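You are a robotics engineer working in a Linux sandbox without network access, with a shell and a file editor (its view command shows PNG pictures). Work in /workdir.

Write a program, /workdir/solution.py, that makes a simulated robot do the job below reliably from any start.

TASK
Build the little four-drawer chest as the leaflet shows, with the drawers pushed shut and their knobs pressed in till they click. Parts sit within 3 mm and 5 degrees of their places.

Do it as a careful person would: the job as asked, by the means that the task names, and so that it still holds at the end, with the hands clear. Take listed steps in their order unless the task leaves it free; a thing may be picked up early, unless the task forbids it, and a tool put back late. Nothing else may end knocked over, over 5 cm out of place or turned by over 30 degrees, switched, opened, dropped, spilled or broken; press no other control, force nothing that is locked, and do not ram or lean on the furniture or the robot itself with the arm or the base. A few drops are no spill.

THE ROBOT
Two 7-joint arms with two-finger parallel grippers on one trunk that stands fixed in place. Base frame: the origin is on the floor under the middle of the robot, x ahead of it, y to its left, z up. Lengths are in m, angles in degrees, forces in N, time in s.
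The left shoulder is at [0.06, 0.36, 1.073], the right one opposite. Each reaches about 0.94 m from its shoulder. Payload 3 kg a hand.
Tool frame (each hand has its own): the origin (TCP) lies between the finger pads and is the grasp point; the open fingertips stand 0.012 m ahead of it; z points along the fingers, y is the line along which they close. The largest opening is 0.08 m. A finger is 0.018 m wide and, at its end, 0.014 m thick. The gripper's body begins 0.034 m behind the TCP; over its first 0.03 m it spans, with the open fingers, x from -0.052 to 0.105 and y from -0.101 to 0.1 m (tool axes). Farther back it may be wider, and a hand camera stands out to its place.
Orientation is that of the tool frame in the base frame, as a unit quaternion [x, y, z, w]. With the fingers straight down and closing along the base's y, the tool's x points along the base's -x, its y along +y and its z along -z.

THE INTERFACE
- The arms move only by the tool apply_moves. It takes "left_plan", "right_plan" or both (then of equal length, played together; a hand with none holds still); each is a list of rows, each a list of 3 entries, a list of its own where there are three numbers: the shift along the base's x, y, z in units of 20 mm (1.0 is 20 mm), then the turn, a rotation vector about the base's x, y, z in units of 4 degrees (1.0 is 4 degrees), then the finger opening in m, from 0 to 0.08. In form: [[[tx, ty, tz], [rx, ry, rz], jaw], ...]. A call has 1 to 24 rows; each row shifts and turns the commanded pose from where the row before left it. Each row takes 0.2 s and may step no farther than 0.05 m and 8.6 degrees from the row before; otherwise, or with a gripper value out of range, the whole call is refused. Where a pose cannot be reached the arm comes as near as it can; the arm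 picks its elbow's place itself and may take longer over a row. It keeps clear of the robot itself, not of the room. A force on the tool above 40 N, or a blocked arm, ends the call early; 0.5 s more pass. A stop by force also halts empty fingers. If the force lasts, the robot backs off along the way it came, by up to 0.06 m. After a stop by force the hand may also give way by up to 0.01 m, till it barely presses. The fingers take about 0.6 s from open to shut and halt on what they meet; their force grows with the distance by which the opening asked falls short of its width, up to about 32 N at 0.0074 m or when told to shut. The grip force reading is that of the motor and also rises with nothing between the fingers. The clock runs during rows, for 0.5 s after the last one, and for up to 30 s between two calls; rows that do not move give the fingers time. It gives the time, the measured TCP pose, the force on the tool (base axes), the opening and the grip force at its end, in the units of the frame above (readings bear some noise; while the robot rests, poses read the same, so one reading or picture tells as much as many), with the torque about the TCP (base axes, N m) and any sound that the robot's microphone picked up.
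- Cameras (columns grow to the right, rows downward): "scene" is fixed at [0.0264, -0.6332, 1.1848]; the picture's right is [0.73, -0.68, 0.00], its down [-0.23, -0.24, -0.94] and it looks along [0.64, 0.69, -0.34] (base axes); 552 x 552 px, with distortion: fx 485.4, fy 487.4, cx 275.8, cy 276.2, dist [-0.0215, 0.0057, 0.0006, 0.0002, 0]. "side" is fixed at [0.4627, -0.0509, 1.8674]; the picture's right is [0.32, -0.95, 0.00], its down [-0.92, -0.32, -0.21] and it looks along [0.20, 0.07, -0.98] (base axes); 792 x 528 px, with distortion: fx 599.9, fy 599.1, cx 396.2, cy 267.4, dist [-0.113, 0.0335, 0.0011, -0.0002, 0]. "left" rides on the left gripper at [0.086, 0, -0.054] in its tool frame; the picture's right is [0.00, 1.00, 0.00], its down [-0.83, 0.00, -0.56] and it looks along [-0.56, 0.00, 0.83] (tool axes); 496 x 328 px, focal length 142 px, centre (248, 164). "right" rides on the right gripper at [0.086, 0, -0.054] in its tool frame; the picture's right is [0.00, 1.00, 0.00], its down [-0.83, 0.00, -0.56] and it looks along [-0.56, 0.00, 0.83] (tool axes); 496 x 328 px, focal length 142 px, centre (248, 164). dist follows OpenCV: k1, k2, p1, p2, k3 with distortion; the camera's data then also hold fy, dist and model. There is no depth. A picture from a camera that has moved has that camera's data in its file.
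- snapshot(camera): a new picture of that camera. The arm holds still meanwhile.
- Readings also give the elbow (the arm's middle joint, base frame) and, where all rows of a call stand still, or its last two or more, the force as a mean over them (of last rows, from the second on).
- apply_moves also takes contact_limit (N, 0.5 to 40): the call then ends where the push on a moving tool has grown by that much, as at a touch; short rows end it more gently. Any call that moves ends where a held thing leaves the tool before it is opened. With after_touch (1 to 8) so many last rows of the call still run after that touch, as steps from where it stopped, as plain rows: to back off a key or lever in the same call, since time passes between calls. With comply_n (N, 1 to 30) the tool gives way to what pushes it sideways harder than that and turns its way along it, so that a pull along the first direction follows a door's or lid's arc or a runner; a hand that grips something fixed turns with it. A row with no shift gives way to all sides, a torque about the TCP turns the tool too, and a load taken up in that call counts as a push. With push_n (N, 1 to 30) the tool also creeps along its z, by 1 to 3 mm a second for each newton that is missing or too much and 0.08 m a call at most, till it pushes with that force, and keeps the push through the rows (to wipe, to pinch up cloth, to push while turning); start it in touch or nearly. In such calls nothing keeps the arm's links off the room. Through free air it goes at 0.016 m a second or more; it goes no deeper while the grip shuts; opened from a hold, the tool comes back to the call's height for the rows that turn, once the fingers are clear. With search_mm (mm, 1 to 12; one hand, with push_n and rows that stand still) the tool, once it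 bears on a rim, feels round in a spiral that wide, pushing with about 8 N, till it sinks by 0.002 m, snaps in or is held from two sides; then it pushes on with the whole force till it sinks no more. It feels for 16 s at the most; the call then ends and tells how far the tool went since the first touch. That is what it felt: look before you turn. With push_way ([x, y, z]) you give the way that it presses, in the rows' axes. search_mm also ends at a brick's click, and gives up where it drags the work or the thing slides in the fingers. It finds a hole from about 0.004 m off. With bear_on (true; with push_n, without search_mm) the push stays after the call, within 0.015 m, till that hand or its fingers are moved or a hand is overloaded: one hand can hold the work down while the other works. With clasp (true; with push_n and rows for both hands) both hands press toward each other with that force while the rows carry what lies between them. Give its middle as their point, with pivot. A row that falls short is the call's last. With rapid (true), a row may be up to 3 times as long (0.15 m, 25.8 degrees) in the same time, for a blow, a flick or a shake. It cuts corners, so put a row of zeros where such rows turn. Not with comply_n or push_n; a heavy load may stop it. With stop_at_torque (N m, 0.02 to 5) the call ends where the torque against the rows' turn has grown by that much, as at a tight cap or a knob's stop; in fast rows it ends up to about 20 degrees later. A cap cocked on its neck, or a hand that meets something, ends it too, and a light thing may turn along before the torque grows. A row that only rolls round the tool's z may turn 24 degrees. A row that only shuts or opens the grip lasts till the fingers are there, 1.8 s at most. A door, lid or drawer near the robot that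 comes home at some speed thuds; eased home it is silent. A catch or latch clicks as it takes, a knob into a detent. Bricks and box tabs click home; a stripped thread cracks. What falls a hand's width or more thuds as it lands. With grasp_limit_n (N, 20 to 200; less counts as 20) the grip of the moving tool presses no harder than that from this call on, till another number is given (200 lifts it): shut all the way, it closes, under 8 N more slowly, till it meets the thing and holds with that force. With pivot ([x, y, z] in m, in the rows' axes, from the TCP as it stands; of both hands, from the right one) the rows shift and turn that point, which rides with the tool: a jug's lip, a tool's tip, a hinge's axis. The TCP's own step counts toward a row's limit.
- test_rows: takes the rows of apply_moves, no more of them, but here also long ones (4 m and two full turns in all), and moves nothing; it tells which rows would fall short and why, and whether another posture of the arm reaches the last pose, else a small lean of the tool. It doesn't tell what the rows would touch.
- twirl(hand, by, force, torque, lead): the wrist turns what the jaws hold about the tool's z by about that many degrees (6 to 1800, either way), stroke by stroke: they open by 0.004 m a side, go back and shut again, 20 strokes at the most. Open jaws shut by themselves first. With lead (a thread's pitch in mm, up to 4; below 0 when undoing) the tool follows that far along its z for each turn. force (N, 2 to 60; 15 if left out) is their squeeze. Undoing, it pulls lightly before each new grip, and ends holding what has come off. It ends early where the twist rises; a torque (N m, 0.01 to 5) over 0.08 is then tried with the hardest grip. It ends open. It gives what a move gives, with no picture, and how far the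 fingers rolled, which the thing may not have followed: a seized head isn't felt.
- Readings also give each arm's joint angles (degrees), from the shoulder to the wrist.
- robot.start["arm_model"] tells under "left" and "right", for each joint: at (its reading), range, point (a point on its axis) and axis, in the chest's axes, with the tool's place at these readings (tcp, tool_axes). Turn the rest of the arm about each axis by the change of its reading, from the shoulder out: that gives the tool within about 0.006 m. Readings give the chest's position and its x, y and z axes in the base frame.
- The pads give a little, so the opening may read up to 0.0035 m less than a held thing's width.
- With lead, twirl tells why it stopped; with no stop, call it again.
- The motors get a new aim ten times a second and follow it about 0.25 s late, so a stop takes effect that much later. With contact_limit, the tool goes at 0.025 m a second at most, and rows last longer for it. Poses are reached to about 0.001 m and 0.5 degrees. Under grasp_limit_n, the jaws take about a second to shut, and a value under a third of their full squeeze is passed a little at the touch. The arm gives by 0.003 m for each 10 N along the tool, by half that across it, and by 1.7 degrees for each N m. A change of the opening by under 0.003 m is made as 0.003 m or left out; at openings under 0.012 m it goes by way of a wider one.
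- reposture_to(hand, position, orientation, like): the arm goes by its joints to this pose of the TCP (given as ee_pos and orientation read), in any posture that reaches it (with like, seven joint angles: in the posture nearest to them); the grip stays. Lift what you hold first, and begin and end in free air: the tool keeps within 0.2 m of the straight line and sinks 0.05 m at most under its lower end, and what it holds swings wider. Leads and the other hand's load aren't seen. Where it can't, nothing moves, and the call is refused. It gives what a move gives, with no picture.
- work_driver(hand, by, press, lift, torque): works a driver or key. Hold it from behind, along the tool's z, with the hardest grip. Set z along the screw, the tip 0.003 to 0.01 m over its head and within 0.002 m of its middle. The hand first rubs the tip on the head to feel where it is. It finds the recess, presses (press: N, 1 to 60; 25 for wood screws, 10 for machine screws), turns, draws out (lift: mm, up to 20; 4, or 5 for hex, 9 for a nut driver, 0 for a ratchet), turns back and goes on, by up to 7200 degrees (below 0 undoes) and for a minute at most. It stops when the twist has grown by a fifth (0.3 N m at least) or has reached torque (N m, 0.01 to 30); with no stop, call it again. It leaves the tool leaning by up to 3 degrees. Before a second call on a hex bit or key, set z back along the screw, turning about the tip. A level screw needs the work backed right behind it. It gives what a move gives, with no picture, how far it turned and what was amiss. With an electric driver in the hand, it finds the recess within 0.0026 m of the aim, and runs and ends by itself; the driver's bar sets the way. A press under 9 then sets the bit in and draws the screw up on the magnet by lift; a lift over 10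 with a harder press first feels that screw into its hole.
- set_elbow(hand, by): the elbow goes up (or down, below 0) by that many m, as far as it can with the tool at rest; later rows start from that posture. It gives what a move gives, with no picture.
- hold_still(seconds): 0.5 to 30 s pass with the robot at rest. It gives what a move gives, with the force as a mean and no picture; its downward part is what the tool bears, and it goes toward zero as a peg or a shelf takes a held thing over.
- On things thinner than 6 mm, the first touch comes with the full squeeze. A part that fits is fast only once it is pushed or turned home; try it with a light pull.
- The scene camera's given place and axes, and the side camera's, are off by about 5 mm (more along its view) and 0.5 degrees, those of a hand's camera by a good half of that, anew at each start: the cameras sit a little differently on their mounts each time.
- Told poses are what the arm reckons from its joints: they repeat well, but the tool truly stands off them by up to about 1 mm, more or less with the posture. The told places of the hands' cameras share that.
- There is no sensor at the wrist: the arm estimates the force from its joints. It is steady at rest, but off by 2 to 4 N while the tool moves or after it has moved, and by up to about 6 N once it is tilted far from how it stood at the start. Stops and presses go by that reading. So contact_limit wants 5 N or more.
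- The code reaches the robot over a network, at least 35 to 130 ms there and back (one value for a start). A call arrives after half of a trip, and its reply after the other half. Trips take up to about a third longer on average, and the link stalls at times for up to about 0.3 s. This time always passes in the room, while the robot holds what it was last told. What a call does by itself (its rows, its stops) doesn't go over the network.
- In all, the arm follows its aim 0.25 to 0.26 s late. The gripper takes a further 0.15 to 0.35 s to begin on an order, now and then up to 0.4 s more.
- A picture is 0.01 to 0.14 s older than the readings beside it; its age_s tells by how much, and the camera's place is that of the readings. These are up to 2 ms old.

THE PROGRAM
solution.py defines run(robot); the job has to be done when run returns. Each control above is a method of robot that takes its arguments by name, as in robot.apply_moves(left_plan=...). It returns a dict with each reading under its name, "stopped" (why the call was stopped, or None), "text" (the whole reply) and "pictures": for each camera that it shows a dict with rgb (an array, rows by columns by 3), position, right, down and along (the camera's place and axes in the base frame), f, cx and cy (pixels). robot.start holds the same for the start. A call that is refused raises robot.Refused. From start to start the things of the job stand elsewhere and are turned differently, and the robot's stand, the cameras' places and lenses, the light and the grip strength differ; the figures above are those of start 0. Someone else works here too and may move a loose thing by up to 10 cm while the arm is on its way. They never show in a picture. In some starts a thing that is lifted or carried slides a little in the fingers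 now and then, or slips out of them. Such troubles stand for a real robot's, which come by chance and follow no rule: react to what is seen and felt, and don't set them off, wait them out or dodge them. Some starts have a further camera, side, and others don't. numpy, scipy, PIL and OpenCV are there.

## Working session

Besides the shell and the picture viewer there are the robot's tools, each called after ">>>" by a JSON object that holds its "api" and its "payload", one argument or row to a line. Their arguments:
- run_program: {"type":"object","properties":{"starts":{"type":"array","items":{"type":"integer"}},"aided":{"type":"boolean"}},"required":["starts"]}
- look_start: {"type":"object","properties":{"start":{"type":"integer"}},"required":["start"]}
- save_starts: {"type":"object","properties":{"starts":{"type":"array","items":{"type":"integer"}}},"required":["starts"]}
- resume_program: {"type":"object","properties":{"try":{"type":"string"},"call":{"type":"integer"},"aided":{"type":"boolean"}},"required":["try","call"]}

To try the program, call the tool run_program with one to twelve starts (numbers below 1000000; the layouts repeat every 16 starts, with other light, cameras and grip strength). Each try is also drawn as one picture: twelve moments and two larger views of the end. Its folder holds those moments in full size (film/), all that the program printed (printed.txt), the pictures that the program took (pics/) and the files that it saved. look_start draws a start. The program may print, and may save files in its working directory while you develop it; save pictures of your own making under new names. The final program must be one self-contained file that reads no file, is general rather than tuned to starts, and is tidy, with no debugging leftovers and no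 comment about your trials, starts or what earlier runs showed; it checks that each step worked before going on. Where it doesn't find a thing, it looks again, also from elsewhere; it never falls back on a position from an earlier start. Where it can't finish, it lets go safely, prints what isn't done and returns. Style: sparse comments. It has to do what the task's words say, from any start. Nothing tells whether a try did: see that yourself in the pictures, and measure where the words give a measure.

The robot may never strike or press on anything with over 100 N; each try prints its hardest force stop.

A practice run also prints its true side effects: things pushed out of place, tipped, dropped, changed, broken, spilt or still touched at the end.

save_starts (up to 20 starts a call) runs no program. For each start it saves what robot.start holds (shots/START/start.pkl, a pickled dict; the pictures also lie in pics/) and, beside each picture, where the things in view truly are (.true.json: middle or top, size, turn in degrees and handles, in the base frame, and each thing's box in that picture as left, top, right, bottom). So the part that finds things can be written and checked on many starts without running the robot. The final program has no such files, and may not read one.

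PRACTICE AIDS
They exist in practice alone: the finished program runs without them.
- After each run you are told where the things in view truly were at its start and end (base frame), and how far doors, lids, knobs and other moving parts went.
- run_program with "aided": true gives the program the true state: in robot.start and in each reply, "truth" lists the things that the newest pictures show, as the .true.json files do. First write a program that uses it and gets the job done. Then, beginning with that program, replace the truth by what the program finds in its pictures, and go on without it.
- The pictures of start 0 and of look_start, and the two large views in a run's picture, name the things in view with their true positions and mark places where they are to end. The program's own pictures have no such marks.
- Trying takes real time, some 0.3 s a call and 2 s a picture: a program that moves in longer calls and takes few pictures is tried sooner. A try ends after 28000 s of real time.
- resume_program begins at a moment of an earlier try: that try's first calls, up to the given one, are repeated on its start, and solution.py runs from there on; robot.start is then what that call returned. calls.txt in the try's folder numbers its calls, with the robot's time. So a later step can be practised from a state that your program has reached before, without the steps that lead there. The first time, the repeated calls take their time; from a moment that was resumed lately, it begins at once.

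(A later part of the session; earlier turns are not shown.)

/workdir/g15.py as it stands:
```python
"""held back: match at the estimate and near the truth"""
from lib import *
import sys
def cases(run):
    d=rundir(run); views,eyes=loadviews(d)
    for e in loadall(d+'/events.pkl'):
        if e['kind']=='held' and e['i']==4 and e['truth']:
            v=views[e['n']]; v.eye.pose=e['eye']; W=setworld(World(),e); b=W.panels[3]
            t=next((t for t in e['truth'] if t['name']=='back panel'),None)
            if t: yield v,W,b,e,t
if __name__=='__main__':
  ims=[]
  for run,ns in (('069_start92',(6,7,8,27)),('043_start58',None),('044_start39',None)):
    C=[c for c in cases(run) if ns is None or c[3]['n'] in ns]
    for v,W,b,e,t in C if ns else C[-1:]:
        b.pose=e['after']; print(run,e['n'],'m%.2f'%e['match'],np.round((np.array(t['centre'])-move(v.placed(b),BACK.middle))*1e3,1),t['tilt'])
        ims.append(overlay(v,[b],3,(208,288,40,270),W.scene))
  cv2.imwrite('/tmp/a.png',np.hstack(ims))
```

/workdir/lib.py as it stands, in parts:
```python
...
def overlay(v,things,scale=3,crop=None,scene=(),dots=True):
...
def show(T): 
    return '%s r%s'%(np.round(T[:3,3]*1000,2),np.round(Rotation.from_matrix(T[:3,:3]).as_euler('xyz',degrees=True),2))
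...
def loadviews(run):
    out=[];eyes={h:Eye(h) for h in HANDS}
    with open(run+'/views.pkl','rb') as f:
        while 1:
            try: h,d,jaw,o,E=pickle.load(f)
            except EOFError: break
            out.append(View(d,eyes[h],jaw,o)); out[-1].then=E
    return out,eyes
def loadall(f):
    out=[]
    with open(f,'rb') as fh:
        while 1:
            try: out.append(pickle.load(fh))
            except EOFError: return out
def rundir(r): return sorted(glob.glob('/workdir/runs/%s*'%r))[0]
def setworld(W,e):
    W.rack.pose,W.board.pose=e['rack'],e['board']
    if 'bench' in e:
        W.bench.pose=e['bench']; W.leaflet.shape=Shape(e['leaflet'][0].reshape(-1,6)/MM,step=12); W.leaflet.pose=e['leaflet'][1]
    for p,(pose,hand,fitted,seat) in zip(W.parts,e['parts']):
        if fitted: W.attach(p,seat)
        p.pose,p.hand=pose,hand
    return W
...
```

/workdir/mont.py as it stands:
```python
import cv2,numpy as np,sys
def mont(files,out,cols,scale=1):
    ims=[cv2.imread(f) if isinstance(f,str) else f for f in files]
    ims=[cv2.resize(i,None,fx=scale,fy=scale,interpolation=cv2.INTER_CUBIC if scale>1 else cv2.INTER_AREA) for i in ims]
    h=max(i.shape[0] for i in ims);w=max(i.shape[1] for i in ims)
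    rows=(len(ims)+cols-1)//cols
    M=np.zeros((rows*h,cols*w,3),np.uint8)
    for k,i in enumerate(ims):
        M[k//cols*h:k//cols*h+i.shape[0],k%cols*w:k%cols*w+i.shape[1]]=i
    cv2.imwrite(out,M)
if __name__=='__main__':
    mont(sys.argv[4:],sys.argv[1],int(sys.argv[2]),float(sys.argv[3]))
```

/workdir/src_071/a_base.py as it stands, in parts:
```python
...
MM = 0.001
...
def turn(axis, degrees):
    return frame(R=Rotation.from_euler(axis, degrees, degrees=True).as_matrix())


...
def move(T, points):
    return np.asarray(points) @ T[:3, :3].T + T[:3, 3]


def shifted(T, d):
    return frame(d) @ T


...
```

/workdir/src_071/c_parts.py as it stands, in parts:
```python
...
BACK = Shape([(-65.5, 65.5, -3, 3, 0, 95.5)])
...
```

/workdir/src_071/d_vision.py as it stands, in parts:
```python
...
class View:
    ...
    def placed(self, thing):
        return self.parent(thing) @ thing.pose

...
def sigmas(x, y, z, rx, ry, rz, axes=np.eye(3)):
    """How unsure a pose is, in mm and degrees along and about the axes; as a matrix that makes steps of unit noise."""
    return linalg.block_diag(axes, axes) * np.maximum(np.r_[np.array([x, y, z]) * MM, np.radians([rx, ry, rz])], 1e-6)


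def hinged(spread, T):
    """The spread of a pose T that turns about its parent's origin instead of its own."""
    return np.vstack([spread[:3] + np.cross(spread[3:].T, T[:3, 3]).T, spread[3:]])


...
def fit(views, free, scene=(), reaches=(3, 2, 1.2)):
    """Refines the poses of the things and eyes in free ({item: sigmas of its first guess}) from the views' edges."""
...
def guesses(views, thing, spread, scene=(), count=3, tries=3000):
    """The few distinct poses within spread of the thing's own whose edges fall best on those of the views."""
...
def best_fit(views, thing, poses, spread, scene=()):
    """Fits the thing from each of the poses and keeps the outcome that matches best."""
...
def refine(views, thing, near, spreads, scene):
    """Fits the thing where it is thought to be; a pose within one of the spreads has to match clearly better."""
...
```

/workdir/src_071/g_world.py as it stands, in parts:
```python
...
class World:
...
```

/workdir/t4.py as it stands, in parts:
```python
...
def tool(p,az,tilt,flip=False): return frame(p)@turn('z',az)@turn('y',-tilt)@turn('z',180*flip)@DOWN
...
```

```bash
cd /workdir; cat h2.py; cat g18.py; cat lib.py | head -120; cat x0.py
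```

```text
# saves views from the other hand, with the back at rest and swung
def _ig2(self,arm,seat):
    b=arm.held; goal=self.world.chest.pose@seat
    def st():
        for a in (arm,arm.other): _event(self,'held' if a is arm else 'across',a.look(),b,b.gripped)
    st()
    g=goal@mm(5*np.sign((inv(goal)@arm.pose)[0,3])*-1,0,0)
    self.advance(arm,raised(g,0.099)); self.advance(arm,raised(g,0.076)); st()
    self.advance(arm,raised(g,0.05)); st(); arm.go(self.tool_for(arm,raised(g,0.116)),pace=0.006); st()
    raise SystemError
Handler.into_grooves=_ig2
from g15 import *
def variant(k,v,b,scene):
    near=hinged(sigmas(1.2,.3,1.2,.3,[.8,.3,.3,.2][k],.3),b.gripped)
    wide=[hinged(sigmas(x,0,z,0,s,0),b.gripped) for x,z,s in [((2,2,7),(9,9,2)),((9,9,0),),((0,0,40),(9,9,0)),((0,0,40),(9,9,0))][k]]
    b.pose=b.gripped
    if refine([v],b,near,wide,scene)<0.4: b.pose=b.gripped
    elif apart(b.pose,b.gripped)[0]>2.5*MM: b.gripped=b.pose
res={k:[] for k in range(4)}
for d in sorted(glob.glob('runs/0[4-7]*')):
    try: C=list(cases(d[5:]))
    except Exception: continue
    if not C: continue
    n0=C[0][3]['n']; G=[c for i,c in enumerate(C) if c[3]['n']==n0+i]
    if d[5:8]=='069': G=C[:4]
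    if d[5:8]=='070': continue
    line=[]
    for k in range(4):
        g=G[0][3]['before']; errs=[]
        for v,W,b,e,t in G:
            v.eye.pose=e['eye']; b.gripped=g; variant(k,v,b,W.scene); g=b.gripped
            P=v.placed(b); err=(np.array(t['centre'])-move(P,BACK.middle))@v.tool[:3,:3]*1e3; tilt=np.degrees(np.arccos(P[2,2]))
            errs.append((err[0],err[2],tilt,t['tilt'],b.match))
        res[k].append(errs[-1]); line.append(errs)
    if any(np.abs(l[-1][:2]).max()>2.3 for l in line) or d[5:8]=='069':
        for j in range(len(G)) if d[5:8]=='069' else [-1]: print(d[5:8]+d[14:],' | '.join('x%.1f z%.1f t%.0f/%d m%.2f'%l[j] for l in line))
for k in res: print(k,np.sqrt(np.mean(np.array(res[k][:-1])[:,:2]**2,0)).round(2))
import glob,pickle,json
exec(''.join(open(f).read() for f in sorted(glob.glob('/workdir/src/[a-z]_*.py'))))
from mont import mont
def overlay(v,things,scale=3,crop=None,scene=(),dots=True):
    im=np.clip(255*(v.rgb[:,:,::-1]/255.)**0.75,0,255).astype(np.uint8)
    im=cv2.resize(im,None,fx=scale,fy=scale,interpolation=cv2.INTER_CUBIC)
    allp=[]
    for t in things:
        if t.pose is None: continue
        P,px,n,l,_=v.edges(t,list(things)+list(scene),crowd=0)
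        allp.append(px)
        if dots:
            for p in px: cv2.circle(im,tuple(np.round(((p+0.5)*scale-0.5)*16).astype(int)),12,(255,255,0),-1,cv2.LINE_AA,4)
    if crop=='auto':
        a=np.vstack(allp); crop=(max(0,a[:,0].min()-8),a[:,0].max()+8,max(0,a[:,1].min()-8),a[:,1].max()+8) if len(a) else None
    if crop: im=im[int(crop[2]*scale):int(crop[3]*scale),int(crop[0]*scale):int(crop[1]*scale)]
    return np.ascontiguousarray(im[::-1,::-1])
def truth_things(truth):
    out=[]
    for t in [t for t in truth if 'foot_top_z' in t]:
        x,y,z=t['centre']; T=flat(x,y,t['foot_top_z'][0],t['yaw']); n=t['name']
        m={'chest plinth':(PLINTH,mm(0,0,0)),'left side panel':(LEFT_SIDE,mm(-3,0,0)),'right side panel':(RIGHT_SIDE,mm(3,0,0)),'middle panel':(MIDDLE,mm(0,0,0)),'back panel':(BACK,mm(0,0,0)),'dowel':(DOWEL,mm(0,0,0)),'chest top':(TOP,mm(0,0,0)),'small drawer':(DRAWER,mm(0,0,0)),'drawer knob':(KNOB,mm(0,0,10))}
        if n in m: out.append(Thing(n,m[n][0],T@m[n][1]))
    return out
def show(T): 
    return '%s r%s'%(np.round(T[:3,3]*1000,2),np.round(Rotation.from_matrix(T[:3,:3]).as_euler('xyz',degrees=True),2))
def loadlog(f):
    log=pickle.load(open(f,'rb')); eyes={h:Eye(h) for h in HANDS}
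    views=[View(p,eyes[h],r[h+'_gripper_width']) for h,r,p,t in log]
    return log,eyes,views
np.set_printoptions(suppress=True,linewidth=160)
def loadfit(run):
    log,eyes,views=loadlog(run+'/log.pkl')
    th=truth_things(max([l[3] for l in log],key=len))
    E,Ps=pickle.load(open(run+'/fit.pkl','rb'))
    for h in eyes: eyes[h].pose=E[h]
    for t,P in zip(th,Ps): t.pose=P
    return views,th
def fuse(pairs,ax,val,ur,vr,res=0.1,grid=5,dmax=0.2,scene=(),gamma=0.7):
    """pairs (view,thing); plane axis ax = val (mm) in the part's frame"""
    us=np.arange(ur[0],ur[1],res);vs=np.arange(vr[1],vr[0],-res)
    a,b=[i for i in range(3) if i!=ax]
    P=np.zeros((len(vs),len(us),3));P[...,a]=us[None];P[...,b]=vs[:,None];P[...,ax]=val
    S=np.zeros((len(vs),len(us),3));W=np.zeros((len(vs),len(us),1))+1e-9
    for v,t in pairs:
        T=v.placed(t); X=move(T,P*MM); d=X.mean((0,1))-v.camera[:3,3]; D=np.linalg.norm(d)
        if D>dmax: continue
        c=abs(T[:3,ax]@d/D)
        Xs=X[::5,::5]; m=v.sees(Xs.reshape(-1,3),scene).reshape(Xs.shape[:2])
        m=cv2.resize(m.astype(np.float32),X.shape[1::-1])[...,None]*(c/D**2)**3
        im=v.sample(v.project(X)); S+=im*m; W+=m
    im=np.clip(255*(np.clip(S/W,0,255)/255)**gamma,0,255).astype(np.uint8)[...,::-1].copy()
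    for g in np.arange(np.ceil(ur[0]/grid),ur[1]/grid)*grid:
        x=int(round((g-ur[0])/res)); cv2.putText(im,str(int(g)),(x-8,12),0,0.35,(0,255,255))
        for h in np.arange(np.ceil(vr[0]/grid),vr[1]/grid)*grid: cv2.circle(im,(x,int(round((vr[1]-h)/res))),1,(255,255,0),-1)
    for h in np.arange(np.ceil(vr[0]/grid),vr[1]/grid)*grid: cv2.putText(im,str(int(h)),(0,int(round((vr[1]-h)/res))+4),0,0.35,(0,255,255))
    return im
def loadpic(f,eye,jaw=0.08):
    d=json.load(open(f[:-4]+'.json')); d['rgb']=cv2.imread(f)[:,:,::-1]
    return View(d,eye,jaw)
def loadviews(run):
    out=[];eyes={h:Eye(h) for h in HANDS}
    with open(run+'/views.pkl','rb') as f:
        while 1:
            try: h,d,jaw,o,E=pickle.load(f)
            except EOFError: break
            out.append(View(d,eyes[h],jaw,o)); out[-1].then=E
    return out,eyes
def loadall(f):
    out=[]
    with open(f,'rb') as fh:
        while 1:
            try: out.append(pickle.load(fh))
            except EOFError: return out
def rundir(r): return sorted(glob.glob('/workdir/runs/%s*'%r))[0]
def setworld(W,e):
    W.rack.pose,W.board.pose=e['rack'],e['board']
    if 'bench' in e:
        W.bench.pose=e['bench']; W.leaflet.shape=Shape(e['leaflet'][0].reshape(-1,6)/MM,step=12); W.leaflet.pose=e['leaflet'][1]
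    for p,(pose,hand,fitted,seat) in zip(W.parts,e['parts']):
        if fitted: W.attach(p,seat)
        p.pose,p.hand=pose,hand
    return W
def job_from(run,i,start=None):
    import mock
    e=loadall(rundir(run)+'/troubles.pkl')[i]; n=int(rundir(run).split('start')[-1])%16
    f=mock.Fake(n); f.start.update({k:v for k,v in e['state'].items() if k!='pictures'}); 
    for h in HANDS: f.q[h]=np.radians(f.start[h+'_joint angles']); f.T[h]=frame(f.start[h+'_ee_pos'],Rotation.from_quat(f.start[h+'_orientation']).as_matrix())
    chest=frame(f.start['chest position'],np.array(f.start['chest axes']).T); f.ch={h:Chain(f.start['arm_model'][h],chest) for h in HANDS}
    j=Job(f); setworld(j.world,e); j.station=e['station']
    for a,jaw,E in zip(j.arms,e['jaws'],e['eyes']):
        a.jaw=jaw; a.eye.pose=E; a.held=next((p for p in j.world.parts if p.hand==a.hand),None)
        if e['steadying']==a.hand: j.steadying=a
    return j
import time, traceback
def note(x):
    with open('trace.txt','a') as f: f.write('# %s\n'%x)
_attempt=Job.attempt; _K=[0]; _SKIP=[0]
def _att(self,step,*a):
    _K[0]+=1
    if _K[0]<=_SKIP[0]: return
    note('# '+step.__name__)
    W=self.world
    if self.station is not None:
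        e=dict(k=_K[0],name=step.__name__,t=self.arms[0].state['time_s'],bench=W.bench.pose,leaflet=(W.leaflet.shape.boxes,W.leaflet.pose),rack=W.rack.pose,board=W.board.pose,
           parts=[(p.pose,p.hand,p.fitted,p.seat) for p in W.parts],more=[(p.origin,p.colours,p.match,p.count) for p in W.parts],station=self.station,steadying=self.steadying and self.steadying.hand,eyes=[a.eye.pose for a in self.arms],jaws=[a.jaw for a in self.arms],aims=[a.aim for a in self.arms])
        with open('checks.pkl','ab') as f: pickle.dump(e,f)
    _attempt(self,step,*a)
    print('%s%.0f'%(step.__name__[4:7],self.arms[0].state['time_s']),end=' ')
Job.attempt=_att
_T=Trouble.__init__
def _t(self,m,*a):
    _T(self,m,*a); note('TROUBLE '+m); job=_JOB[0]; W=job.world
    e=dict(msg=m,state={k:v for k,v in job.arms[0].state.items() if k!='pictures'},bench=W.bench.pose,leaflet=(W.leaflet.shape.boxes,W.leaflet.pose),rack=W.rack.pose,board=W.board.pose,
           parts=[(p.pose,p.hand,p.fitted,p.seat) for p in W.parts],station=job.station,steadying=job.steadying and job.steadying.hand,eyes=[a.eye.pose for a in job.arms],jaws=[a.jaw for a in job.arms],nviews=_N[0])
    with open('troubles.pkl','ab') as f: pickle.dump(e,f)
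_JOB=[None]; _J=Job.__init__
def _j(self,r): _J(self,r); _JOB[0]=self
Job.__init__=_j
Trouble.__init__=_t
def _event(job,kind,view,thing,before):
    W=job.world
    e=dict(kind=kind,n=view.n,i=W.parts.index(thing),before=before,after=thing.pose,match=thing.match,eye=view.eye.pose,rack=W.rack.pose,board=W.board.pose,
           parts=[(p.pose,p.hand,p.fitted,p.seat) for p in W.parts],truth=view.truth,t=job.arms[0].state['time_s'])
    with open('events.pkl','ab') as f: pickle.dump(e,f)
def _err(view,thing):
    if not view.truth: return ''
    c=move(view.placed(thing),(PLINTH if thing.name=='plinth' else thing.shape).middle)
    d=min((np.array(t['centre'])-c for t in view.truth if 'centre' in t and (thing.name.split()[0] in t['name'])),key=np.linalg.norm,default=np.ones(3))
    return ' TRUE%s'%np.round(d*1e3,1)
_sight=Seer.sight
def _s(self,view,thing,*a,**k):
    b=thing.pose
    try: d=_sight(self,view,thing,*a,**k)
    finally:
        note('sight v%d %s m%.2f %s%s'%(view.n,thing.name,thing.match,show(thing.pose),_err(view,thing))); _event(self,'sight',view,thing,b)
    return d
Seer.sight=_s
_sd=Seer.sight_dowel
def _s3(self,arm,dowel,here):
    b=dowel.pose
    try: _sd(self,arm,dowel,here)
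    finally:
        view=_V[0]; note('sight v%d dowel m%.2f %s%s'%(view.n,dowel.match,show(dowel.pose),_err(view,dowel))); _event(self,'sight',view,dowel,b)
Seer.sight_dowel=_s3; _V=[None]
_sh=Seer.sight_held
def _s2(self,view,part):
    b=part.pose; _sh(self,view,part); arm=self.arms[HANDS.index(part.hand)]
    note('held v%d %s m%.2f off %s%s'%(view.n,part.name,part.match,show(arm.grip_used.pose@part.pose),_err(view,part))); _event(self,'held',view,part,b)
Seer.sight_held=_s2
_V2=View.__init__; _N=[0]; _TRUTH=[None]
def _num(self,*a,**k):
    _V2(self,*a,**k); self.n=_N[0]; _N[0]+=1; self.truth=_TRUTH[0]; _V[0]=self
View.__init__=_num
_cf=Arm.can_follow; _TEXT=['']
def _c(self,*poses):
    ok=_cf(self,*poses)
    if not ok: note('test %s n%d %s'%(self.hand[0],len(poses),re.sub(r'row [\d, ]+ ','',_TEXT[0].split('short:')[-1])[:80].replace('\n',' ')))
    return ok
Arm.can_follow=_c
_ro=Mover.route
def _r(self,arm,B,*a):
    w=_ro(self,arm,B,*a)
    if w is None: note('noroute %s %s'%(arm.hand[0],show(B)))
    return w
Mover.route=_r
_run=run
def run(robot):
    class Spy:
        def __getattr__(s,k): return getattr(robot,k)
        def test_rows(s,**k):
            _TEXT[0]='refused'; r=robot.test_rows(**k); _TEXT[0]=r['text']; return r
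        def snapshot(s,**k):
            r=robot.snapshot(**k); _TRUTH[0]=r.get('truth'); return r
    try: _run(Spy())
    except SystemError: pass
    except Exception: print(traceback.format_exc()[-900:])
```

```bash
cd /workdir; cat g15.py; tail -30 runs/071_start92/trace.txt | cut -c1-200; cat src/h_mover.py | sed -n 1,209p
```

```text
"""held back: match at the estimate and near the truth"""
from lib import *
import sys
def cases(run):
    d=rundir(run); views,eyes=loadviews(d)
    for e in loadall(d+'/events.pkl'):
        if e['kind']=='held' and e['i']==4 and e['truth']:
            v=views[e['n']]; v.eye.pose=e['eye']; W=setworld(World(),e); b=W.panels[3]
            t=next((t for t in e['truth'] if t['name']=='back panel'),None)
            if t: yield v,W,b,e,t
if __name__=='__main__':
  ims=[]
  for run,ns in (('069_start92',(6,7,8,27)),('043_start58',None),('044_start39',None)):
    C=[c for c in cases(run) if ns is None or c[3]['n'] in ns]
    for v,W,b,e,t in C if ns else C[-1:]:
        b.pose=e['after']; print(run,e['n'],'m%.2f'%e['match'],np.round((np.array(t['centre'])-move(v.placed(b),BACK.middle))*1e3,1),t['tilt'])
        ims.append(overlay(v,[b],3,(208,288,40,270),W.scene))
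  cv2.imwrite('/tmp/a.png',np.hstack(ims))
# # fit_back
312.4 l apply n8  [616.1 110.5 886.3] r[-179.9    0.   180. ] F[ 1.  -0.3  0.5] w0.0218  @e[26, 29, 133] q[14, 25, 10, 114, -7, 42, 28] M[0.13, 0.01, -0.04]
315.8 l apply n14  [615.8 110.5 885.8] r[179.9   0.2  99.8] F[ 1.1  0.6 -0.5] w0.0218  @e[27, 32, 132] q[1, 26, 24, 114, -15, 42, -46] M[-0.04, -0.06, 0.04]
319.3 l apply n14  [615.8 110.2 885.7] r[-179.9    0.3 -180. ] F[ 0.5  0.  -0.3] w0.0218  @e[26, 29, 133] q[15, 25, 10, 114, -6, 41, 28] M[0.15, -0.04, -0.09]
# sight v3 back panel m0.69 [650.  110.8 748. ] r[ 0.   0.  -0.2] TRUE[ 0.  -0.8  1.2]
321.3 l apply n5  [615.6 110.2 865.8] r[180.    0.3 179.5] F[0.2 0.  2.1] w0.0218  @e[26, 29, 132] q[15, 27, 10, 114, -7, 39, 28] M[-0.1, -0.05, 0.12]
# sight v4 back panel m0.71 [650.  110.8 748.1] r[ 0.   0.  -0.2] TRUE[ 0.  -0.8  1.2]
323.5 l apply n6 {'contact_limit': 6} [616.  110.2 835.2] r[180.    0.3 179.5] F[-0.2  0.1  1.1] w0.0218  @e[28, 29, 130] q[16, 30, 9, 114, -8, 36, 29] M[0.06, -0.11, -0.04]
324.7 l apply n1  [616.  110.2 835.4] r[180.    0.3 179.5] F[-0.7  0.2  2.5] w0.0059  @e[28, 29, 130] q[16, 30, 9, 114, -8, 36, 29] M[0.1, 0.0, -0.04]
325.7 l apply n2  [616.  110.2 835.4] r[180.    0.3 179.5] F[-0.2  0.   1.4] w0.0059  @e[28, 29, 130] q[16, 30, 9, 114, -8, 36, 29] M[0.08, -0.08, -0.04]
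327.3 l apply n5  [615.5 110.1 847.6] r[180.    0.2 179.5] F[ 0.3  0.2 -1.4] w0.0059  @e[27, 29, 131] q[15, 29, 9, 114, -7, 37, 29] M[-0.1, -0.09, -0.16]
332.5 l apply n22  [723.6  -0.1 962.5] r[179.8   0.1  88.1] F[ 1.3  2.4 -0.3] w0.0059  @e[33, 26, 123] q[14, 47, 23, 68, -18, 69, -56] M[-0.12, 0.09, -0.09]
# held v5 back panel m0.97 off [-0.3  0.1  0.1] r[-0.  -0.1 -0. ] TRUE[ 0.3 -1.3  1.2]
# sight v5 plinth m0.75 [675.9 -31.7 739.3] r[  0.   -0.  -91.6] TRUE[ 0.1 -1.3  0.7]
333.9 l apply n1  [724.6   0.1 954.6] r[-179.8    0.3   88.4] F[1.2 1.4 0.1] w0.0059  @e[33, 26, 123] q[14, 47, 23, 68, -17, 68, -55] M[-0.1, -0.05, 0.15]
# held v6 back panel m0.92 off [-0.3  0.   0. ] r[ 0.  -0.1 -0. ] TRUE[ 0.3 -1.2  0.9]
# sight v6 plinth m0.75 [675.9 -32.4 739.4] r[  0.   -0.  -91.8] TRUE[ 0.1 -0.6  0.6]
335.7 l apply n2 {'contact_limit': 6} [724.4  -5.1 948.3] r[-179.9    0.1   88.3] F[0.3 1.7 0.3] w0.0059  @e[33, 26, 123] q[15, 48, 22, 67, -18, 68, -55] M[-0.14, -0.02, -0.01]
337.3 l apply n5 {'contact_limit': 6} [724.9  -4.6 926.1] r[-179.8    0.7   88.4] F[0.6 2.8 3.4] w0.0059  @e[33, 26, 122] q[14, 50, 22, 68, -18, 65, -55] M[-0.25, -0.16, 0.06]
339.3 l apply n6 {'contact_limit': 6} [725.4  -4.  898.8] r[-179.9    0.7   88.4] F[-0.2  3.6  3.4] w0.0059  @e[34, 26, 121] q[14, 52, 22, 69, -18, 63, -55] M[-0.36, -0.15, -0.1]
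343.0 l apply n15  [724.3  -5.9 962.9] r[179.8  -0.6  88.4] F[-1.4  0.5 -1.1] w0.0059  @e[33, 26, 123] q[15, 48, 22, 66, -18, 70, -55] M[-0.03, -0.17, -0.12]
343.8 l apply n1  [724.4  -5.8 965.4] r[-179.8   -0.4   88.4] F[-1.3  1.  -0.4] w0.0059  @e[33, 26, 123] q[15, 48, 22, 65, -17, 71, -55] M[-0.16, -0.17, -0.1]


# ---------------------------------------------------------------- moving among the things

REST_POSTURE = np.radians([0, -6, 0, 130, 0, 55, 0])
HAND_BODY = [(-24, 24, -105, 105, -106, -33), (-55, -20, -19, 19, -83, -39), (20, 90, -15, 15, -101, -60),
             (74, 96, -14, 14, -62, -45), (80, 107, -14, 14, -80, -57), (-48, 48, -48, 48, -230, -106)]


@functools.lru_cache(None)
def hand_shape(jaw_mm):
    j = jaw_mm / 2
    finger = [(-9, 9, j, j + 14.5, -6, 12.4), (-10.5, 10.5, j + 2, j + 20, -14, -6), (-11, 11, j + 6, j + 26, -36, -14)]
    return Shape(finger + [(a, b, -d, -c, e, f) for a, b, c, d, e, f in finger] + HAND_BODY, step=4)


def hand_at(T, jaw):
    return Thing("hand", hand_shape(round(jaw / MM)), T)


def clear(poses, jaw, things, margin=MM, held=None):
    """Whether the hand, and what it holds, keeps off the things at all these poses."""
    movers = [hand_at(np.eye(4), jaw)] + [held] * bool(held)
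    return not any(touch(m.shape, T @ m.pose, t.shape, t.pose, margin) for T in poses for m in movers for t in things)


def stretch(arm, T):
    """How far the wrist is from the shoulder with the tool at T."""
    return np.linalg.norm(move(T, (0, 0, -0.21)) - arm.chain.shoulder)


def in_range(arm, poses):
    return all(stretch(arm, T) < 0.81 for T in poses)


class Mover:
    """Picks arms, postures and routes. An option is (arm, the tool poses it has to follow, a note for the caller)."""

    def __init__(self, robot):
        self.robot, self.world = robot, World()
        self.arms = make_arms(robot, self.world.bench)
        self.steadying = None

    def obstacles(self, arm, *but):
        other = arm.other
        return self.world.obstacles(*but) + [hand_at(other.pose, other.jaw)] * (other is self.steadying)

    def nearest_arms(self, *poses):
        return sorted(self.arms, key=lambda arm: max(np.linalg.norm(T[:3, 3] - arm.chain.shoulder) for T in poses))

    def home(self, arm):
        heading, (x, y, _) = yaw_of(self.world.bench.pose), arm.chain.shoulder
        return flat(x, y, self.world.level + 0.33, heading) @ tool_at((0.35, 0, 0.02), 0)

    def aloft(self, arm, T):
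        """A pose over T that has room for a change of posture: high, off the leaflet and not too near the shoulder."""
        bench = self.world.bench.pose
        x, y, _ = move(inv(bench), T[:3, 3])
        if arm.other is self.steadying:
            y = (y + move(inv(bench), self.home(arm)[:3, 3])[1]) / 2
        poses = [frame(move(bench, (x, y, 0.32)), T[:3, :3]) for x in np.arange(min(x, 0.1), 0.2, 0.02)]
        return next((pose for pose in poses if stretch(arm, pose) > 0.27), poses[-1])

    def routes(self, arm, B):
        """Ways to B that keep clear of things: across at the level of either end, or as little above it as may be."""
        A, things, jaw = arm.pose, self.obstacles(arm), max(arm.jaw, arm.width)
        d, levels = between(A, B), sorted((A[2, 3], B[2, 3]), reverse=True)
        inward, along = self.world.bench.pose[:3, :2].T
        bends = [inward * (inward @ d[:3]), along * (along @ d[:3]), d[:3] / 2 - 0.08 * inward]
        halves = [np.r_[bend, d[3:] / 2] for bend in bends]
        if apart(A, B)[1] > 170:
            halves += [np.r_[bend, d[3:] / 2 - np.pi * unit(d[3:])] for bend in [d[:3] / 2] + bends]
        for margin, low in itertools.product((0.011, 0.002, 0), levels[:1 + int(abs(d[2]) > 0.03)]):
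            vias = [[]] + [[nudged(A, half)] for half in halves]
            for z in np.arange(low, max(low + 0.01, self.world.level + 0.42), 0.012):
                if not vias or z > low + 0.01 and not clear([at_height(A, z), at_height(B, z)], jaw, things, 0):
                    break
                blocked = []
                for via in vias:
                    legs = [at_height(T, z) for T in [A, *via, B]]
                    checked = [A] * int(z < A[2, 3]) + legs + [B] * int(z < B[2, 3])
                    if clear(sampled(checked, 0.015, 8), jaw, things, margin, arm.held):
                        yield legs + [B]
                    else:
                        blocked.append(via)
                vias = blocked

    def route(self, arm, B, may_strain=True):
        """A way to B that the arm can follow, if possible with ease."""
        strained = []
        for way in self.routes(arm, B):
            if self.ease(arm, [arm.pose] + way, arm.joints[None])[0] <= 0:
                strained.append(way)
            elif arm.can_follow(*way):
                return way
        return next((way for way in strained if may_strain and arm.can_follow(*way)), None)

    def try_travel(self, arm, T, jaw=None, may_strain=True):
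        way = self.route(arm, T, may_strain)
        if way:
            arm.go(*way, pace=0.03 if arm.held else 0.045, jaw=jaw)
        off, angle = apart(arm.pose, T)
        return off < 0.006 and angle < 3

    def travel(self, arm, T):
        if not (self.try_travel(arm, T) or self.try_travel(arm, T)):
            raise Trouble(f"the {arm.hand} hand did not get to its place")

    def retire(self, arm):
        home = self.home(arm)
        if arm is not self.steadying and apart(arm.pose, home)[0] > 0.03:
            arm.raise_elbow()
            if not self.try_travel(arm, home, may_strain=False) and not arm.held:
                self.reposture(arm, home, REST_POSTURE)

    def leave_chest(self):
        if self.steadying:
            arm, self.steadying = self.steadying, None
            arm.shift(UP * 0.04, 0.008)
            self.retire(arm)

    def swing_up(self, arm):
        """Lifts the hand by turning the whole arm about its shoulder, which no limit of the wrist can hinder."""
        shoulder, way = arm.chain.shoulder, [arm.pose]
        axis = unit(np.cross(arm.pose[:3, 3] - shoulder, UP))
        step = frame(shoulder, Rotation.from_rotvec(0.06 * axis).as_matrix()) @ frame(-shoulder)
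        while way[-1][2, 3] < self.world.level + 0.26 and len(way) < 20:
            way.append(step @ way[-1])
        if clear(way, arm.width, self.obstacles(arm), 0.005) and arm.can_follow(*way):
            return not arm.go(*way)["stopped"]

    def reposture(self, arm, T, like):
        here, home = arm.pose, self.home(arm)[:3, 3]
        places = (home, (home + here[:3, 3]) / 2 + 0.07 * UP)
        starts = [self.aloft(arm, here)] + [frame(p, here[:3, :3]) for p in places]
        try:
            if any(self.try_travel(arm, start, may_strain=False) for start in starts) or self.swing_up(arm):
                leeway = arm.leeway(np.linspace(arm.joints, like, 9))
                return leeway.min() >= min(0, leeway[0]) and bool(arm.reposture(T, like))
        except Trouble:
            return False

    def ease(self, arm, poses, q):
        """For each posture at the first pose: its least margin, in degrees, while it follows the poses."""
        things = self.world.obstacles(self.world.leaflet)
        worst = np.full(len(q), 25.0)
        for T in sampled(poses, 0.08, 20)[1:] or poses:
            alive = worst > 0
            if not alive.any():
                break
            q = q.copy()
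            q[alive], reached, joints = arm.chain.solve(T, q[alive], 5)
            forearm = np.linspace(joints[:, 3], joints[:, 5], 4, axis=1)
            room = np.min([t.shape.distance(move(inv(t.pose), forearm)) for t in things], (0, 2)) - 0.07
            elbow = np.min([joints[:, 3, 2] - arm.chain.shoulder[2] + 0.06, 0.115 - arm.chain.swing(joints),
                            arm.leeway(q[alive]) - 0.01], 0)
            twist = 75 - np.degrees(np.abs(q[alive, 2]))
            margins = [worst[alive], arm.chain.margin(q[alive]), twist, room * 500, elbow * 200]
            worst[alive] = np.min(margins, 0) * reached
        return worst

    def postures(self, arm, poses):
        """Postures at the first pose from which the arm can follow the poses, the easiest first."""
        if not in_range(arm, poses):
            return []
        seeds = np.random.default_rng(0).uniform(*arm.chain.limits.T, (32, 7)) * (0.3, 0.5, 0.2, 1, 1, 0.8, 1)
        seeds[:, 0] += np.arctan2(*(poses[0][:2, 3] - arm.chain.shoulder[:2])[::-1])
        q, reached, _ = arm.chain.solve(poses[0], seeds, 30)
        q = q[reached & (np.abs(q[:, 2]) < 1.2)]
        ease = self.ease(arm, poses[:1] + poses, q)
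        kept = []
        for i in np.argsort(10 * np.abs(q[:, 2]) + 2 * np.abs(q[:, 4]) - ease):
            if ease[i] > 3 and all(np.abs(q[i] - other).max() > 0.5 for other in kept):
                kept.append(q[i])
        return kept

    def can_do(self, arm, poses):
        way = self.route(arm, poses[0])
        onward = poses[1:2] if arm.other.held else poses[1:]  # a hand that hands something over is gone by then
        return way is not None and arm.can_follow(*way, *onward)

    def choose(self, options):
        """The first option that its arm can follow, after a change of posture if need be; None if there is none."""
        later = []
        for arm in set(self.arms) - {self.steadying}:
            arm.raise_elbow()
        for option in options:
            arm, poses, _ = option
            if not in_range(arm, poses):
                continue
            levels = (max(arm.pose[2, 3], self.world.level + 0.18), poses[0][2, 3] + 0.03)
            ways = ([arm.pose, at_height(arm.pose, z), at_height(poses[0], z)] + poses for z in levels)
            if any(self.ease(arm, way, arm.joints[None])[0] > 3 for way in ways):
                self.retire(arm.other)
                if self.can_do(arm, poses):
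                    return option
            later.append(option)
            if len(later) % 6 == 0 and (option := self.choose_posture(later[-6:])):
                return option
        return self.choose_posture(later[len(later) // 6 * 6:])

    def choose_posture(self, options):
        for option in options:
            arm, poses, _ = option
            high = self.aloft(arm, poses[0])
            for q in [] if arm.held else self.postures(arm, [high] + poses)[:2]:
                self.retire(arm.other)
                if self.reposture(arm, high, q) and self.can_do(arm, poses):
                    return option
```

```bash
cd /workdir; export OMP_NUM_THREADS=1; cat > g19.py <<'E'
from lib import *
d=rundir('071'); views,eyes=loadviews(d)
E=[e for e in loadall(d+'/events.pkl') if e['kind'] in('held','across')]
print([(e['kind'],e['n']) for e in E])
ims=[]
for e in E:
    if e['kind']!='across': continue
    v=views[e['n']]; v.eye.pose=e['eye']; W=setworld(World(),e); b=W.panels[3]
    t=next((t for t in e['truth'] if t['name']=='back panel'),None)
    print(e['n'],t and (t['centre'],t['tilt']), show(v.camera), np.round(move(v.placed(b),BACK.middle)*1e3,1))
    ims.append(overlay(v,[b,W.chest],5,'auto',W.scene))
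h=max(i.shape[0] for i in ims)
cv2.imwrite('/tmp/a.png',np.hstack([np.pad(i,((0,h-i.shape[0]),(0,0),(0,0))) for i in ims]))
E
python3 g19.py
```

```text
[('held', 5), ('held', 6), ('held', 7), ('across', 8), ('held', 9), ('across', 10), ('held', 11), ('across', 12), ('held', 13), ('across', 14)]
8 ([0.723, -0.034, 0.916], 0) [ 327.07 -358.85 1143.19] r[145.98  -0.05  90.4 ] [723.6 -33.7 915.1]
10 ([0.724, -0.045, 0.894], 10) [ 327.07 -358.75 1143.19] r[145.98  -0.05  90.4 ] [723.9 -38.6 886.8]
12 ([0.724, -0.051, 0.879], 25) [ 326.97 -358.75 1143.19] r[145.97  -0.05  90.4 ] [724.4 -38.1 859.5]
14 ([0.723, -0.053, 0.945], 24) [ 327.07 -358.85 1143.09] r[145.98  -0.05  90.4 ] [723.3 -39.1 925.4]
```

View /tmp/a.png

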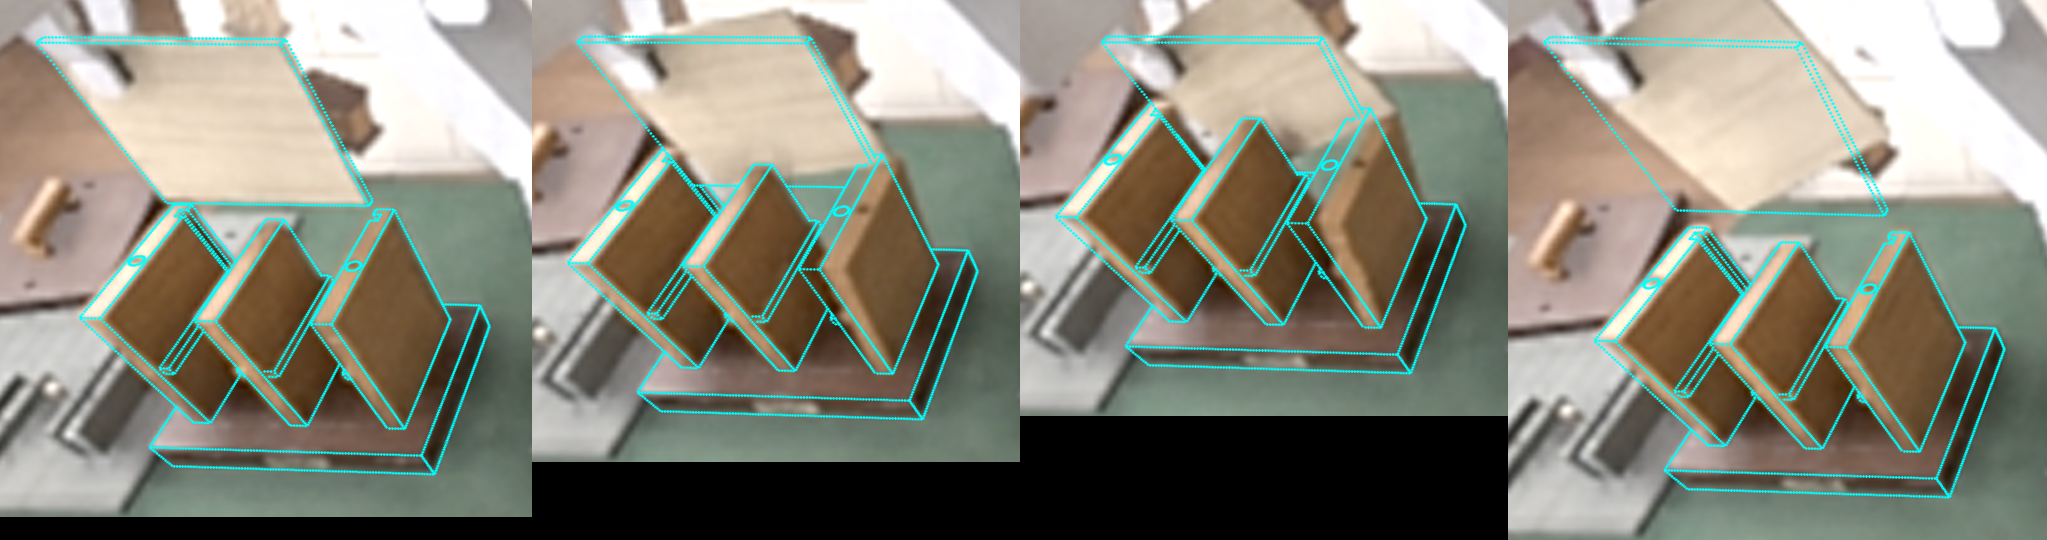

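```bash
cd /workdir; export OMP_NUM_THREADS=1; cat > g19.py <<'E'
from lib import *
import time
d=rundir('071'); views,eyes=loadviews(d)
E=[e for e in loadall(d+'/events.pkl') if e['kind'] in('held','across')][2:]
def meas(vs,b,scene,fixeye,chest):
    if fixeye:
        a=copy.copy(vs[1]); a.eye=copy.copy(a.eye); vs=[vs[0],a]
        fit([a],{a.eye:sigmas(.5,.5,.5,.3,.3,.3),chest:sigmas(0,0,0,0,0,0)},scene,(2,1.2))
    near=hinged(sigmas(1.2,.3,1.2,.3,.8,.3),b.gripped)
    wide=[hinged(sigmas(x,0,z,0,s,0),b.gripped) for x,z,s in ((2,2,7),(9,9,2),(4,4,35))]
    b.pose=b.gripped
    return refine(vs,b,near,wide,scene)
for fixeye in (0,1):
  for e0,e1 in zip(E[::2],E[1::2]):
    out=[]
    for off in ((0,0,0),(6,0,0),(-6,0,0),(4,0,6),(-3,0,-5),(2,0,0),(-2,0,0)):
        v0,v1=views[e0['n']],views[e1['n']]; v0.eye.pose=e0['eye']; v1.eye.pose=e1['eye']
        W=setworld(World(),e0); b=W.panels[3]; b.gripped=shifted(e0['before'],np.array(off)*MM)
        t=next(t for t in e1['truth'] if t['name']=='back panel'); t0=time.time()
        m=meas([v0,v1],b,W.scene,fixeye,W.chest)
        P=v0.placed(b); err=(np.array(t['centre'])-move(P,BACK.middle))@v0.tool[:3,:3]*1e3; tilt=np.degrees(np.arccos(P[2,2]))
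        out.append('x%.1f z%.1f t%.0f m%.2f'%(err[0],err[2],tilt,m))
    print(t['tilt'],' | '.join(out),'%.1fs'%(time.time()-t0))
E
python3 g19.py
```

```text
0 x-0.9 z-0.8 tnan m0.87 | x-2.6 z0.2 t3 m0.82 | x-1.5 z2.7 t2 m0.87 | x-1.2 z-0.2 t0 m0.88 | x-0.8 z1.2 t1 m0.76 | x-1.5 z-0.1 t0 m0.79 | x-1.1 z0.3 tnan m0.88 0.1s
10 x-6.9 z-7.0 tnan m0.60 | x-2.9 z-1.6 t3 m0.67 | x1.1 z-1.2 t7 m0.63 | x-1.8 z-4.0 t3 m0.64 | x-2.3 z-2.3 t1 m0.72 | x-1.6 z-0.1 t10 m0.84 | x-1.3 z0.2 t10 m0.84 0.4s
25 x-2.8 z-6.3 t20 m0.71 | x-17.1 z-20.5 t1 m0.50 | x3.1 z-4.2 t22 m0.53 | x-17.9 z-25.4 t1 m0.48 | x-10.7 z-14.1 t1 m0.51 | x-15.3 z-19.7 t1 m0.49 | x-2.1 z-6.4 t21 m0.69 0.4s
24 x-13.9 z-19.3 tnan m0.47 | x-20.1 z-19.6 tnan m0.43 | x-3.9 z-13.9 t5 m0.56 | x-18.3 z-25.4 tnan m0.36 | x0.0 z-0.2 t24 m0.75 | x2.1 z-6.1 t23 m0.67 | x1.0 z-5.3 t23 m0.73 0.4s
0 x-1.2 z-0.3 t0 m0.87 | x-5.3 z-0.3 t0 m0.70 | x-1.3 z-0.1 t1 m0.79 | x-1.3 z-0.3 t0 m0.88 | x-3.6 z0.1 t2 m0.87 | x-1.6 z-0.3 tnan m0.88 | x-0.3 z-0.3 tnan m0.77 0.4s
10 x-3.8 z-2.8 t6 m0.71 | x-1.4 z-1.9 t12 m0.72 | x-1.9 z-3.4 t2 m0.74 | x-2.8 z-8.1 t8 m0.63 | x-2.3 z-2.2 t1 m0.72 | x-4.0 z-2.6 t6 m0.72 | x-2.0 z-2.7 t7 m0.68 0.4s
25 x-0.3 z-5.7 t22 m0.68 | x-18.1 z-21.5 t0 m0.64 | x-7.5 z-19.4 t0 m0.43 | x-17.8 z-25.4 t1 m0.65 | x-1.3 z-4.8 t22 m0.65 | x-15.3 z-19.6 t1 m0.45 | x-2.1 z-6.4 t21 m0.72 0.4s
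24 x1.3 z-4.9 t24 m0.71 | x-11.3 z-11.1 t1 m0.56 | x-7.6 z-19.0 tnan m0.45 | x-18.2 z-25.6 tnan m0.36 | x-1.1 z-0.9 t23 m0.90 | x2.0 z-6.2 t23 m0.65 | x1.6 z-5.1 t22 m0.66 0.4s/workdir/g19.py:21: RuntimeWarning: invalid value encountered in arccos
  P=v0.placed(b); err=(np.array(t['centre'])-move(P,BACK.middle))@v0.tool[:3,:3]*1e3; tilt=np.degrees(np.arccos(P[2,2]))
```

```bash
cd /workdir; export OMP_NUM_THREADS=1; cat > g19.py <<'E'
from lib import *
import time
d=rundir('071'); views,eyes=loadviews(d)
E=[e for e in loadall(d+'/events.pkl') if e['kind'] in('held','across')][2:]
def meas(vs,b,scene,var,chest):
    a=vs[1]
    if var&1:
        a=copy.copy(vs[1]); a.eye=copy.copy(a.eye); vs=[vs[0],a]
        fit([a],{a.eye:sigmas(.5,.5,.5,.3,.3,.3),chest:sigmas(0,0,0,0,0,0)},scene,(2,1.2))
    starts=[]
    for swing in (0,-10,10,-20,20,-30,30):
        b.pose=turn('y',swing)@b.gripped
        starts+=guesses([a],b,hinged(sigmas(10,0,10,0,5,0),b.pose),scene,1,1500)
    m=best_fit([a],b,starts,hinged(sigmas(2,0,2,0,2,0),b.gripped),scene)
    if var&2: fit(vs,{b:hinged(sigmas(.5,.3,.5,.3,.4,.3),b.gripped)},scene,(1.5,1.2))
    return m
for var in (0,1,2,3):
  print('var',var)
  for e0,e1 in zip(E[::2],E[1::2]):
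    out=[]
    for off in ((0,0,0),(6,0,0),(-6,0,0),(4,0,6),(-3,0,-5),(2,0,0),(-2,0,0)):
        v0,v1=views[e0['n']],views[e1['n']]; v0.eye.pose=e0['eye']; v1.eye.pose=e1['eye']
        W=setworld(World(),e0); b=W.panels[3]; b.gripped=shifted(e0['before'],np.array(off)*MM)
        t=next(t for t in e1['truth'] if t['name']=='back panel'); t0=time.time()
        m=meas([v0,v1],b,W.scene,var,W.chest)
        P=v0.placed(b); err=(np.array(t['centre'])-move(P,BACK.middle))@v0.tool[:3,:3]*1e3; tilt=np.degrees(np.arccos(min(1,P[2,2])))
        out.append('x%.1f z%.1f t%.1f m%.2f'%(err[0],err[2],tilt,m))
    print(t['tilt'],' | '.join(out),'%.1fs'%(time.time()-t0))
E
python3 g19.py
```

```text
var 0
0 x-2.0 z2.1 t3.8 m0.70 | x-1.7 z2.0 t3.8 m0.70 | x-1.6 z2.0 t3.7 m0.75 | x-2.2 z1.7 t1.7 m0.80 | x-1.5 z2.0 t1.6 m0.82 | x-0.7 z1.2 t0.8 m0.65 | x-0.6 z1.5 t1.0 m0.65 0.2s
10 x-1.9 z0.7 t5.2 m0.72 | x-2.3 z0.4 t5.1 m0.70 | x-0.9 z0.9 t5.3 m0.75 | x-1.5 z-1.6 t6.4 m0.52 | x-1.2 z1.2 t5.1 m0.74 | x-1.3 z0.8 t5.2 m0.74 | x-1.2 z0.7 t5.3 m0.74 0.2s
25 x-1.6 z0.0 t15.7 m0.66 | x-2.1 z-0.4 t25.1 m0.78 | x-1.8 z-0.1 t24.7 m0.83 | x-1.1 z-0.1 t25.3 m0.88 | x-1.5 z-0.3 t25.3 m0.87 | x-1.9 z0.1 t24.5 m0.84 | x-3.0 z0.7 t16.7 m0.57 0.2s
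24 x0.1 z0.1 t23.0 m0.83 | x-0.8 z0.4 t24.0 m0.84 | x0.1 z0.1 t22.5 m0.83 | x-0.3 z0.3 t23.3 m0.84 | x0.4 z0.9 t23.9 m0.97 | x-0.4 z0.5 t23.3 m0.85 | x-0.5 z0.5 t23.5 m0.85 0.2s
var 1
0 x-1.6 z0.7 t1.0 m0.65 | x-2.6 z2.0 t2.2 m0.83 | x-2.9 z1.4 t4.0 m0.66 | x-2.1 z0.1 t0.7 m0.66 | x-2.2 z2.1 t2.1 m0.78 | x-3.4 z0.2 t3.5 m0.69 | x-3.4 z0.2 t1.4 m0.77 0.3s
10 x-2.7 z-0.1 t5.2 m0.72 | x-2.3 z0.3 t5.1 m0.73 | x-1.0 z-1.1 t11.6 m0.75 | x-4.1 z-0.9 t5.1 m0.55 | x-2.6 z-0.2 t5.3 m0.71 | x-1.7 z0.6 t5.2 m0.72 | x-1.2 z-0.9 t11.4 m0.74 0.3s
25 x-5.2 z-0.0 t16.7 m0.62 | x-3.7 z-1.4 t26.1 m0.85 | x-3.5 z0.9 t16.7 m0.72 | x-3.8 z-1.3 t24.9 m0.88 | x-3.7 z-1.1 t25.2 m0.85 | x-2.8 z-0.5 t25.0 m0.75 | x-2.7 z-0.8 t25.6 m0.77 0.3s
24 x-2.9 z-0.5 t23.4 m0.83 | x-2.5 z-0.5 t23.5 m0.84 | x-2.3 z-0.5 t23.8 m0.85 | x-3.2 z-1.0 t23.0 m0.84 | x-2.6 z-1.2 t23.9 m0.81 | x-3.3 z-0.1 t23.8 m0.83 | x-3.7 z-0.4 t24.2 m0.93 0.3s
var 2
0 x-2.0 z2.0 t3.8 m0.70 | x-1.7 z2.1 t3.7 m0.70 | x-1.6 z2.1 t3.6 m0.75 | x-2.1 z1.6 t1.7 m0.80 | x-1.4 z2.1 t1.6 m0.82 | x-0.9 z1.1 t0.8 m0.65 | x-0.8 z1.4 t1.0 m0.65 0.2s
10 x-1.8 z0.7 t5.2 m0.72 | x-2.3 z0.4 t5.1 m0.70 | x-1.0 z0.9 t5.3 m0.75 | x-1.5 z-1.5 t6.4 m0.52 | x-1.1 z1.1 t5.1 m0.74 | x-1.3 z0.8 t5.2 m0.74 | x-1.2 z0.7 t5.3 m0.74 0.3s
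25 x-1.7 z-0.0 t15.7 m0.66 | x-2.1 z-0.3 t25.1 m0.78 | x-1.8 z0.0 t24.7 m0.83 | x-1.0 z0.1 t25.2 m0.88 | x-1.7 z-0.3 t25.2 m0.87 | x-2.0 z0.1 t24.6 m0.84 | x-3.0 z0.7 t16.8 m0.57 0.2s
24 x-0.0 z0.1 t22.9 m0.83 | x-0.9 z0.4 t24.0 m0.84 | x-0.0 z0.0 t22.5 m0.83 | x-0.5 z0.2 t23.3 m0.84 | x0.2 z0.8 t23.8 m0.97 | x-0.6 z0.4 t23.2 m0.85 | x-0.7 z0.4 t23.5 m0.85 0.2s
var 3
0 x-1.5 z0.8 t0.9 m0.65 | x-2.6 z2.0 t2.2 m0.83 | x-2.9 z1.3 t4.0 m0.66 | x-2.0 z0.2 t0.7 m0.66 | x-2.2 z2.1 t2.1 m0.78 | x-3.5 z0.1 t3.6 m0.69 | x-3.4 z0.2 t1.5 m0.77 0.3s
10 x-2.8 z-0.1 t5.2 m0.72 | x-2.3 z0.3 t5.2 m0.73 | x-1.1 z-1.1 t11.5 m0.75 | x-4.2 z-0.9 t5.1 m0.55 | x-2.7 z-0.2 t5.3 m0.71 | x-1.7 z0.6 t5.2 m0.72 | x-1.3 z-0.9 t11.4 m0.74 0.3s
25 x-5.1 z-0.0 t16.7 m0.62 | x-3.7 z-1.4 t26.0 m0.85 | x-3.4 z0.9 t16.7 m0.72 | x-3.8 z-1.2 t24.9 m0.88 | x-3.7 z-1.0 t25.2 m0.85 | x-2.8 z-0.4 t25.1 m0.75 | x-2.5 z-0.7 t25.7 m0.77 0.3s
24 x-2.8 z-0.4 t23.4 m0.83 | x-2.4 z-0.4 t23.6 m0.84 | x-2.3 z-0.4 t23.7 m0.85 | x-3.2 z-0.8 t22.9 m0.84 | x-2.5 z-1.1 t24.0 m0.81 | x-3.1 z0.0 t23.8 m0.83 | x-3.6 z-0.4 t24.1 m0.93 0.3s
```

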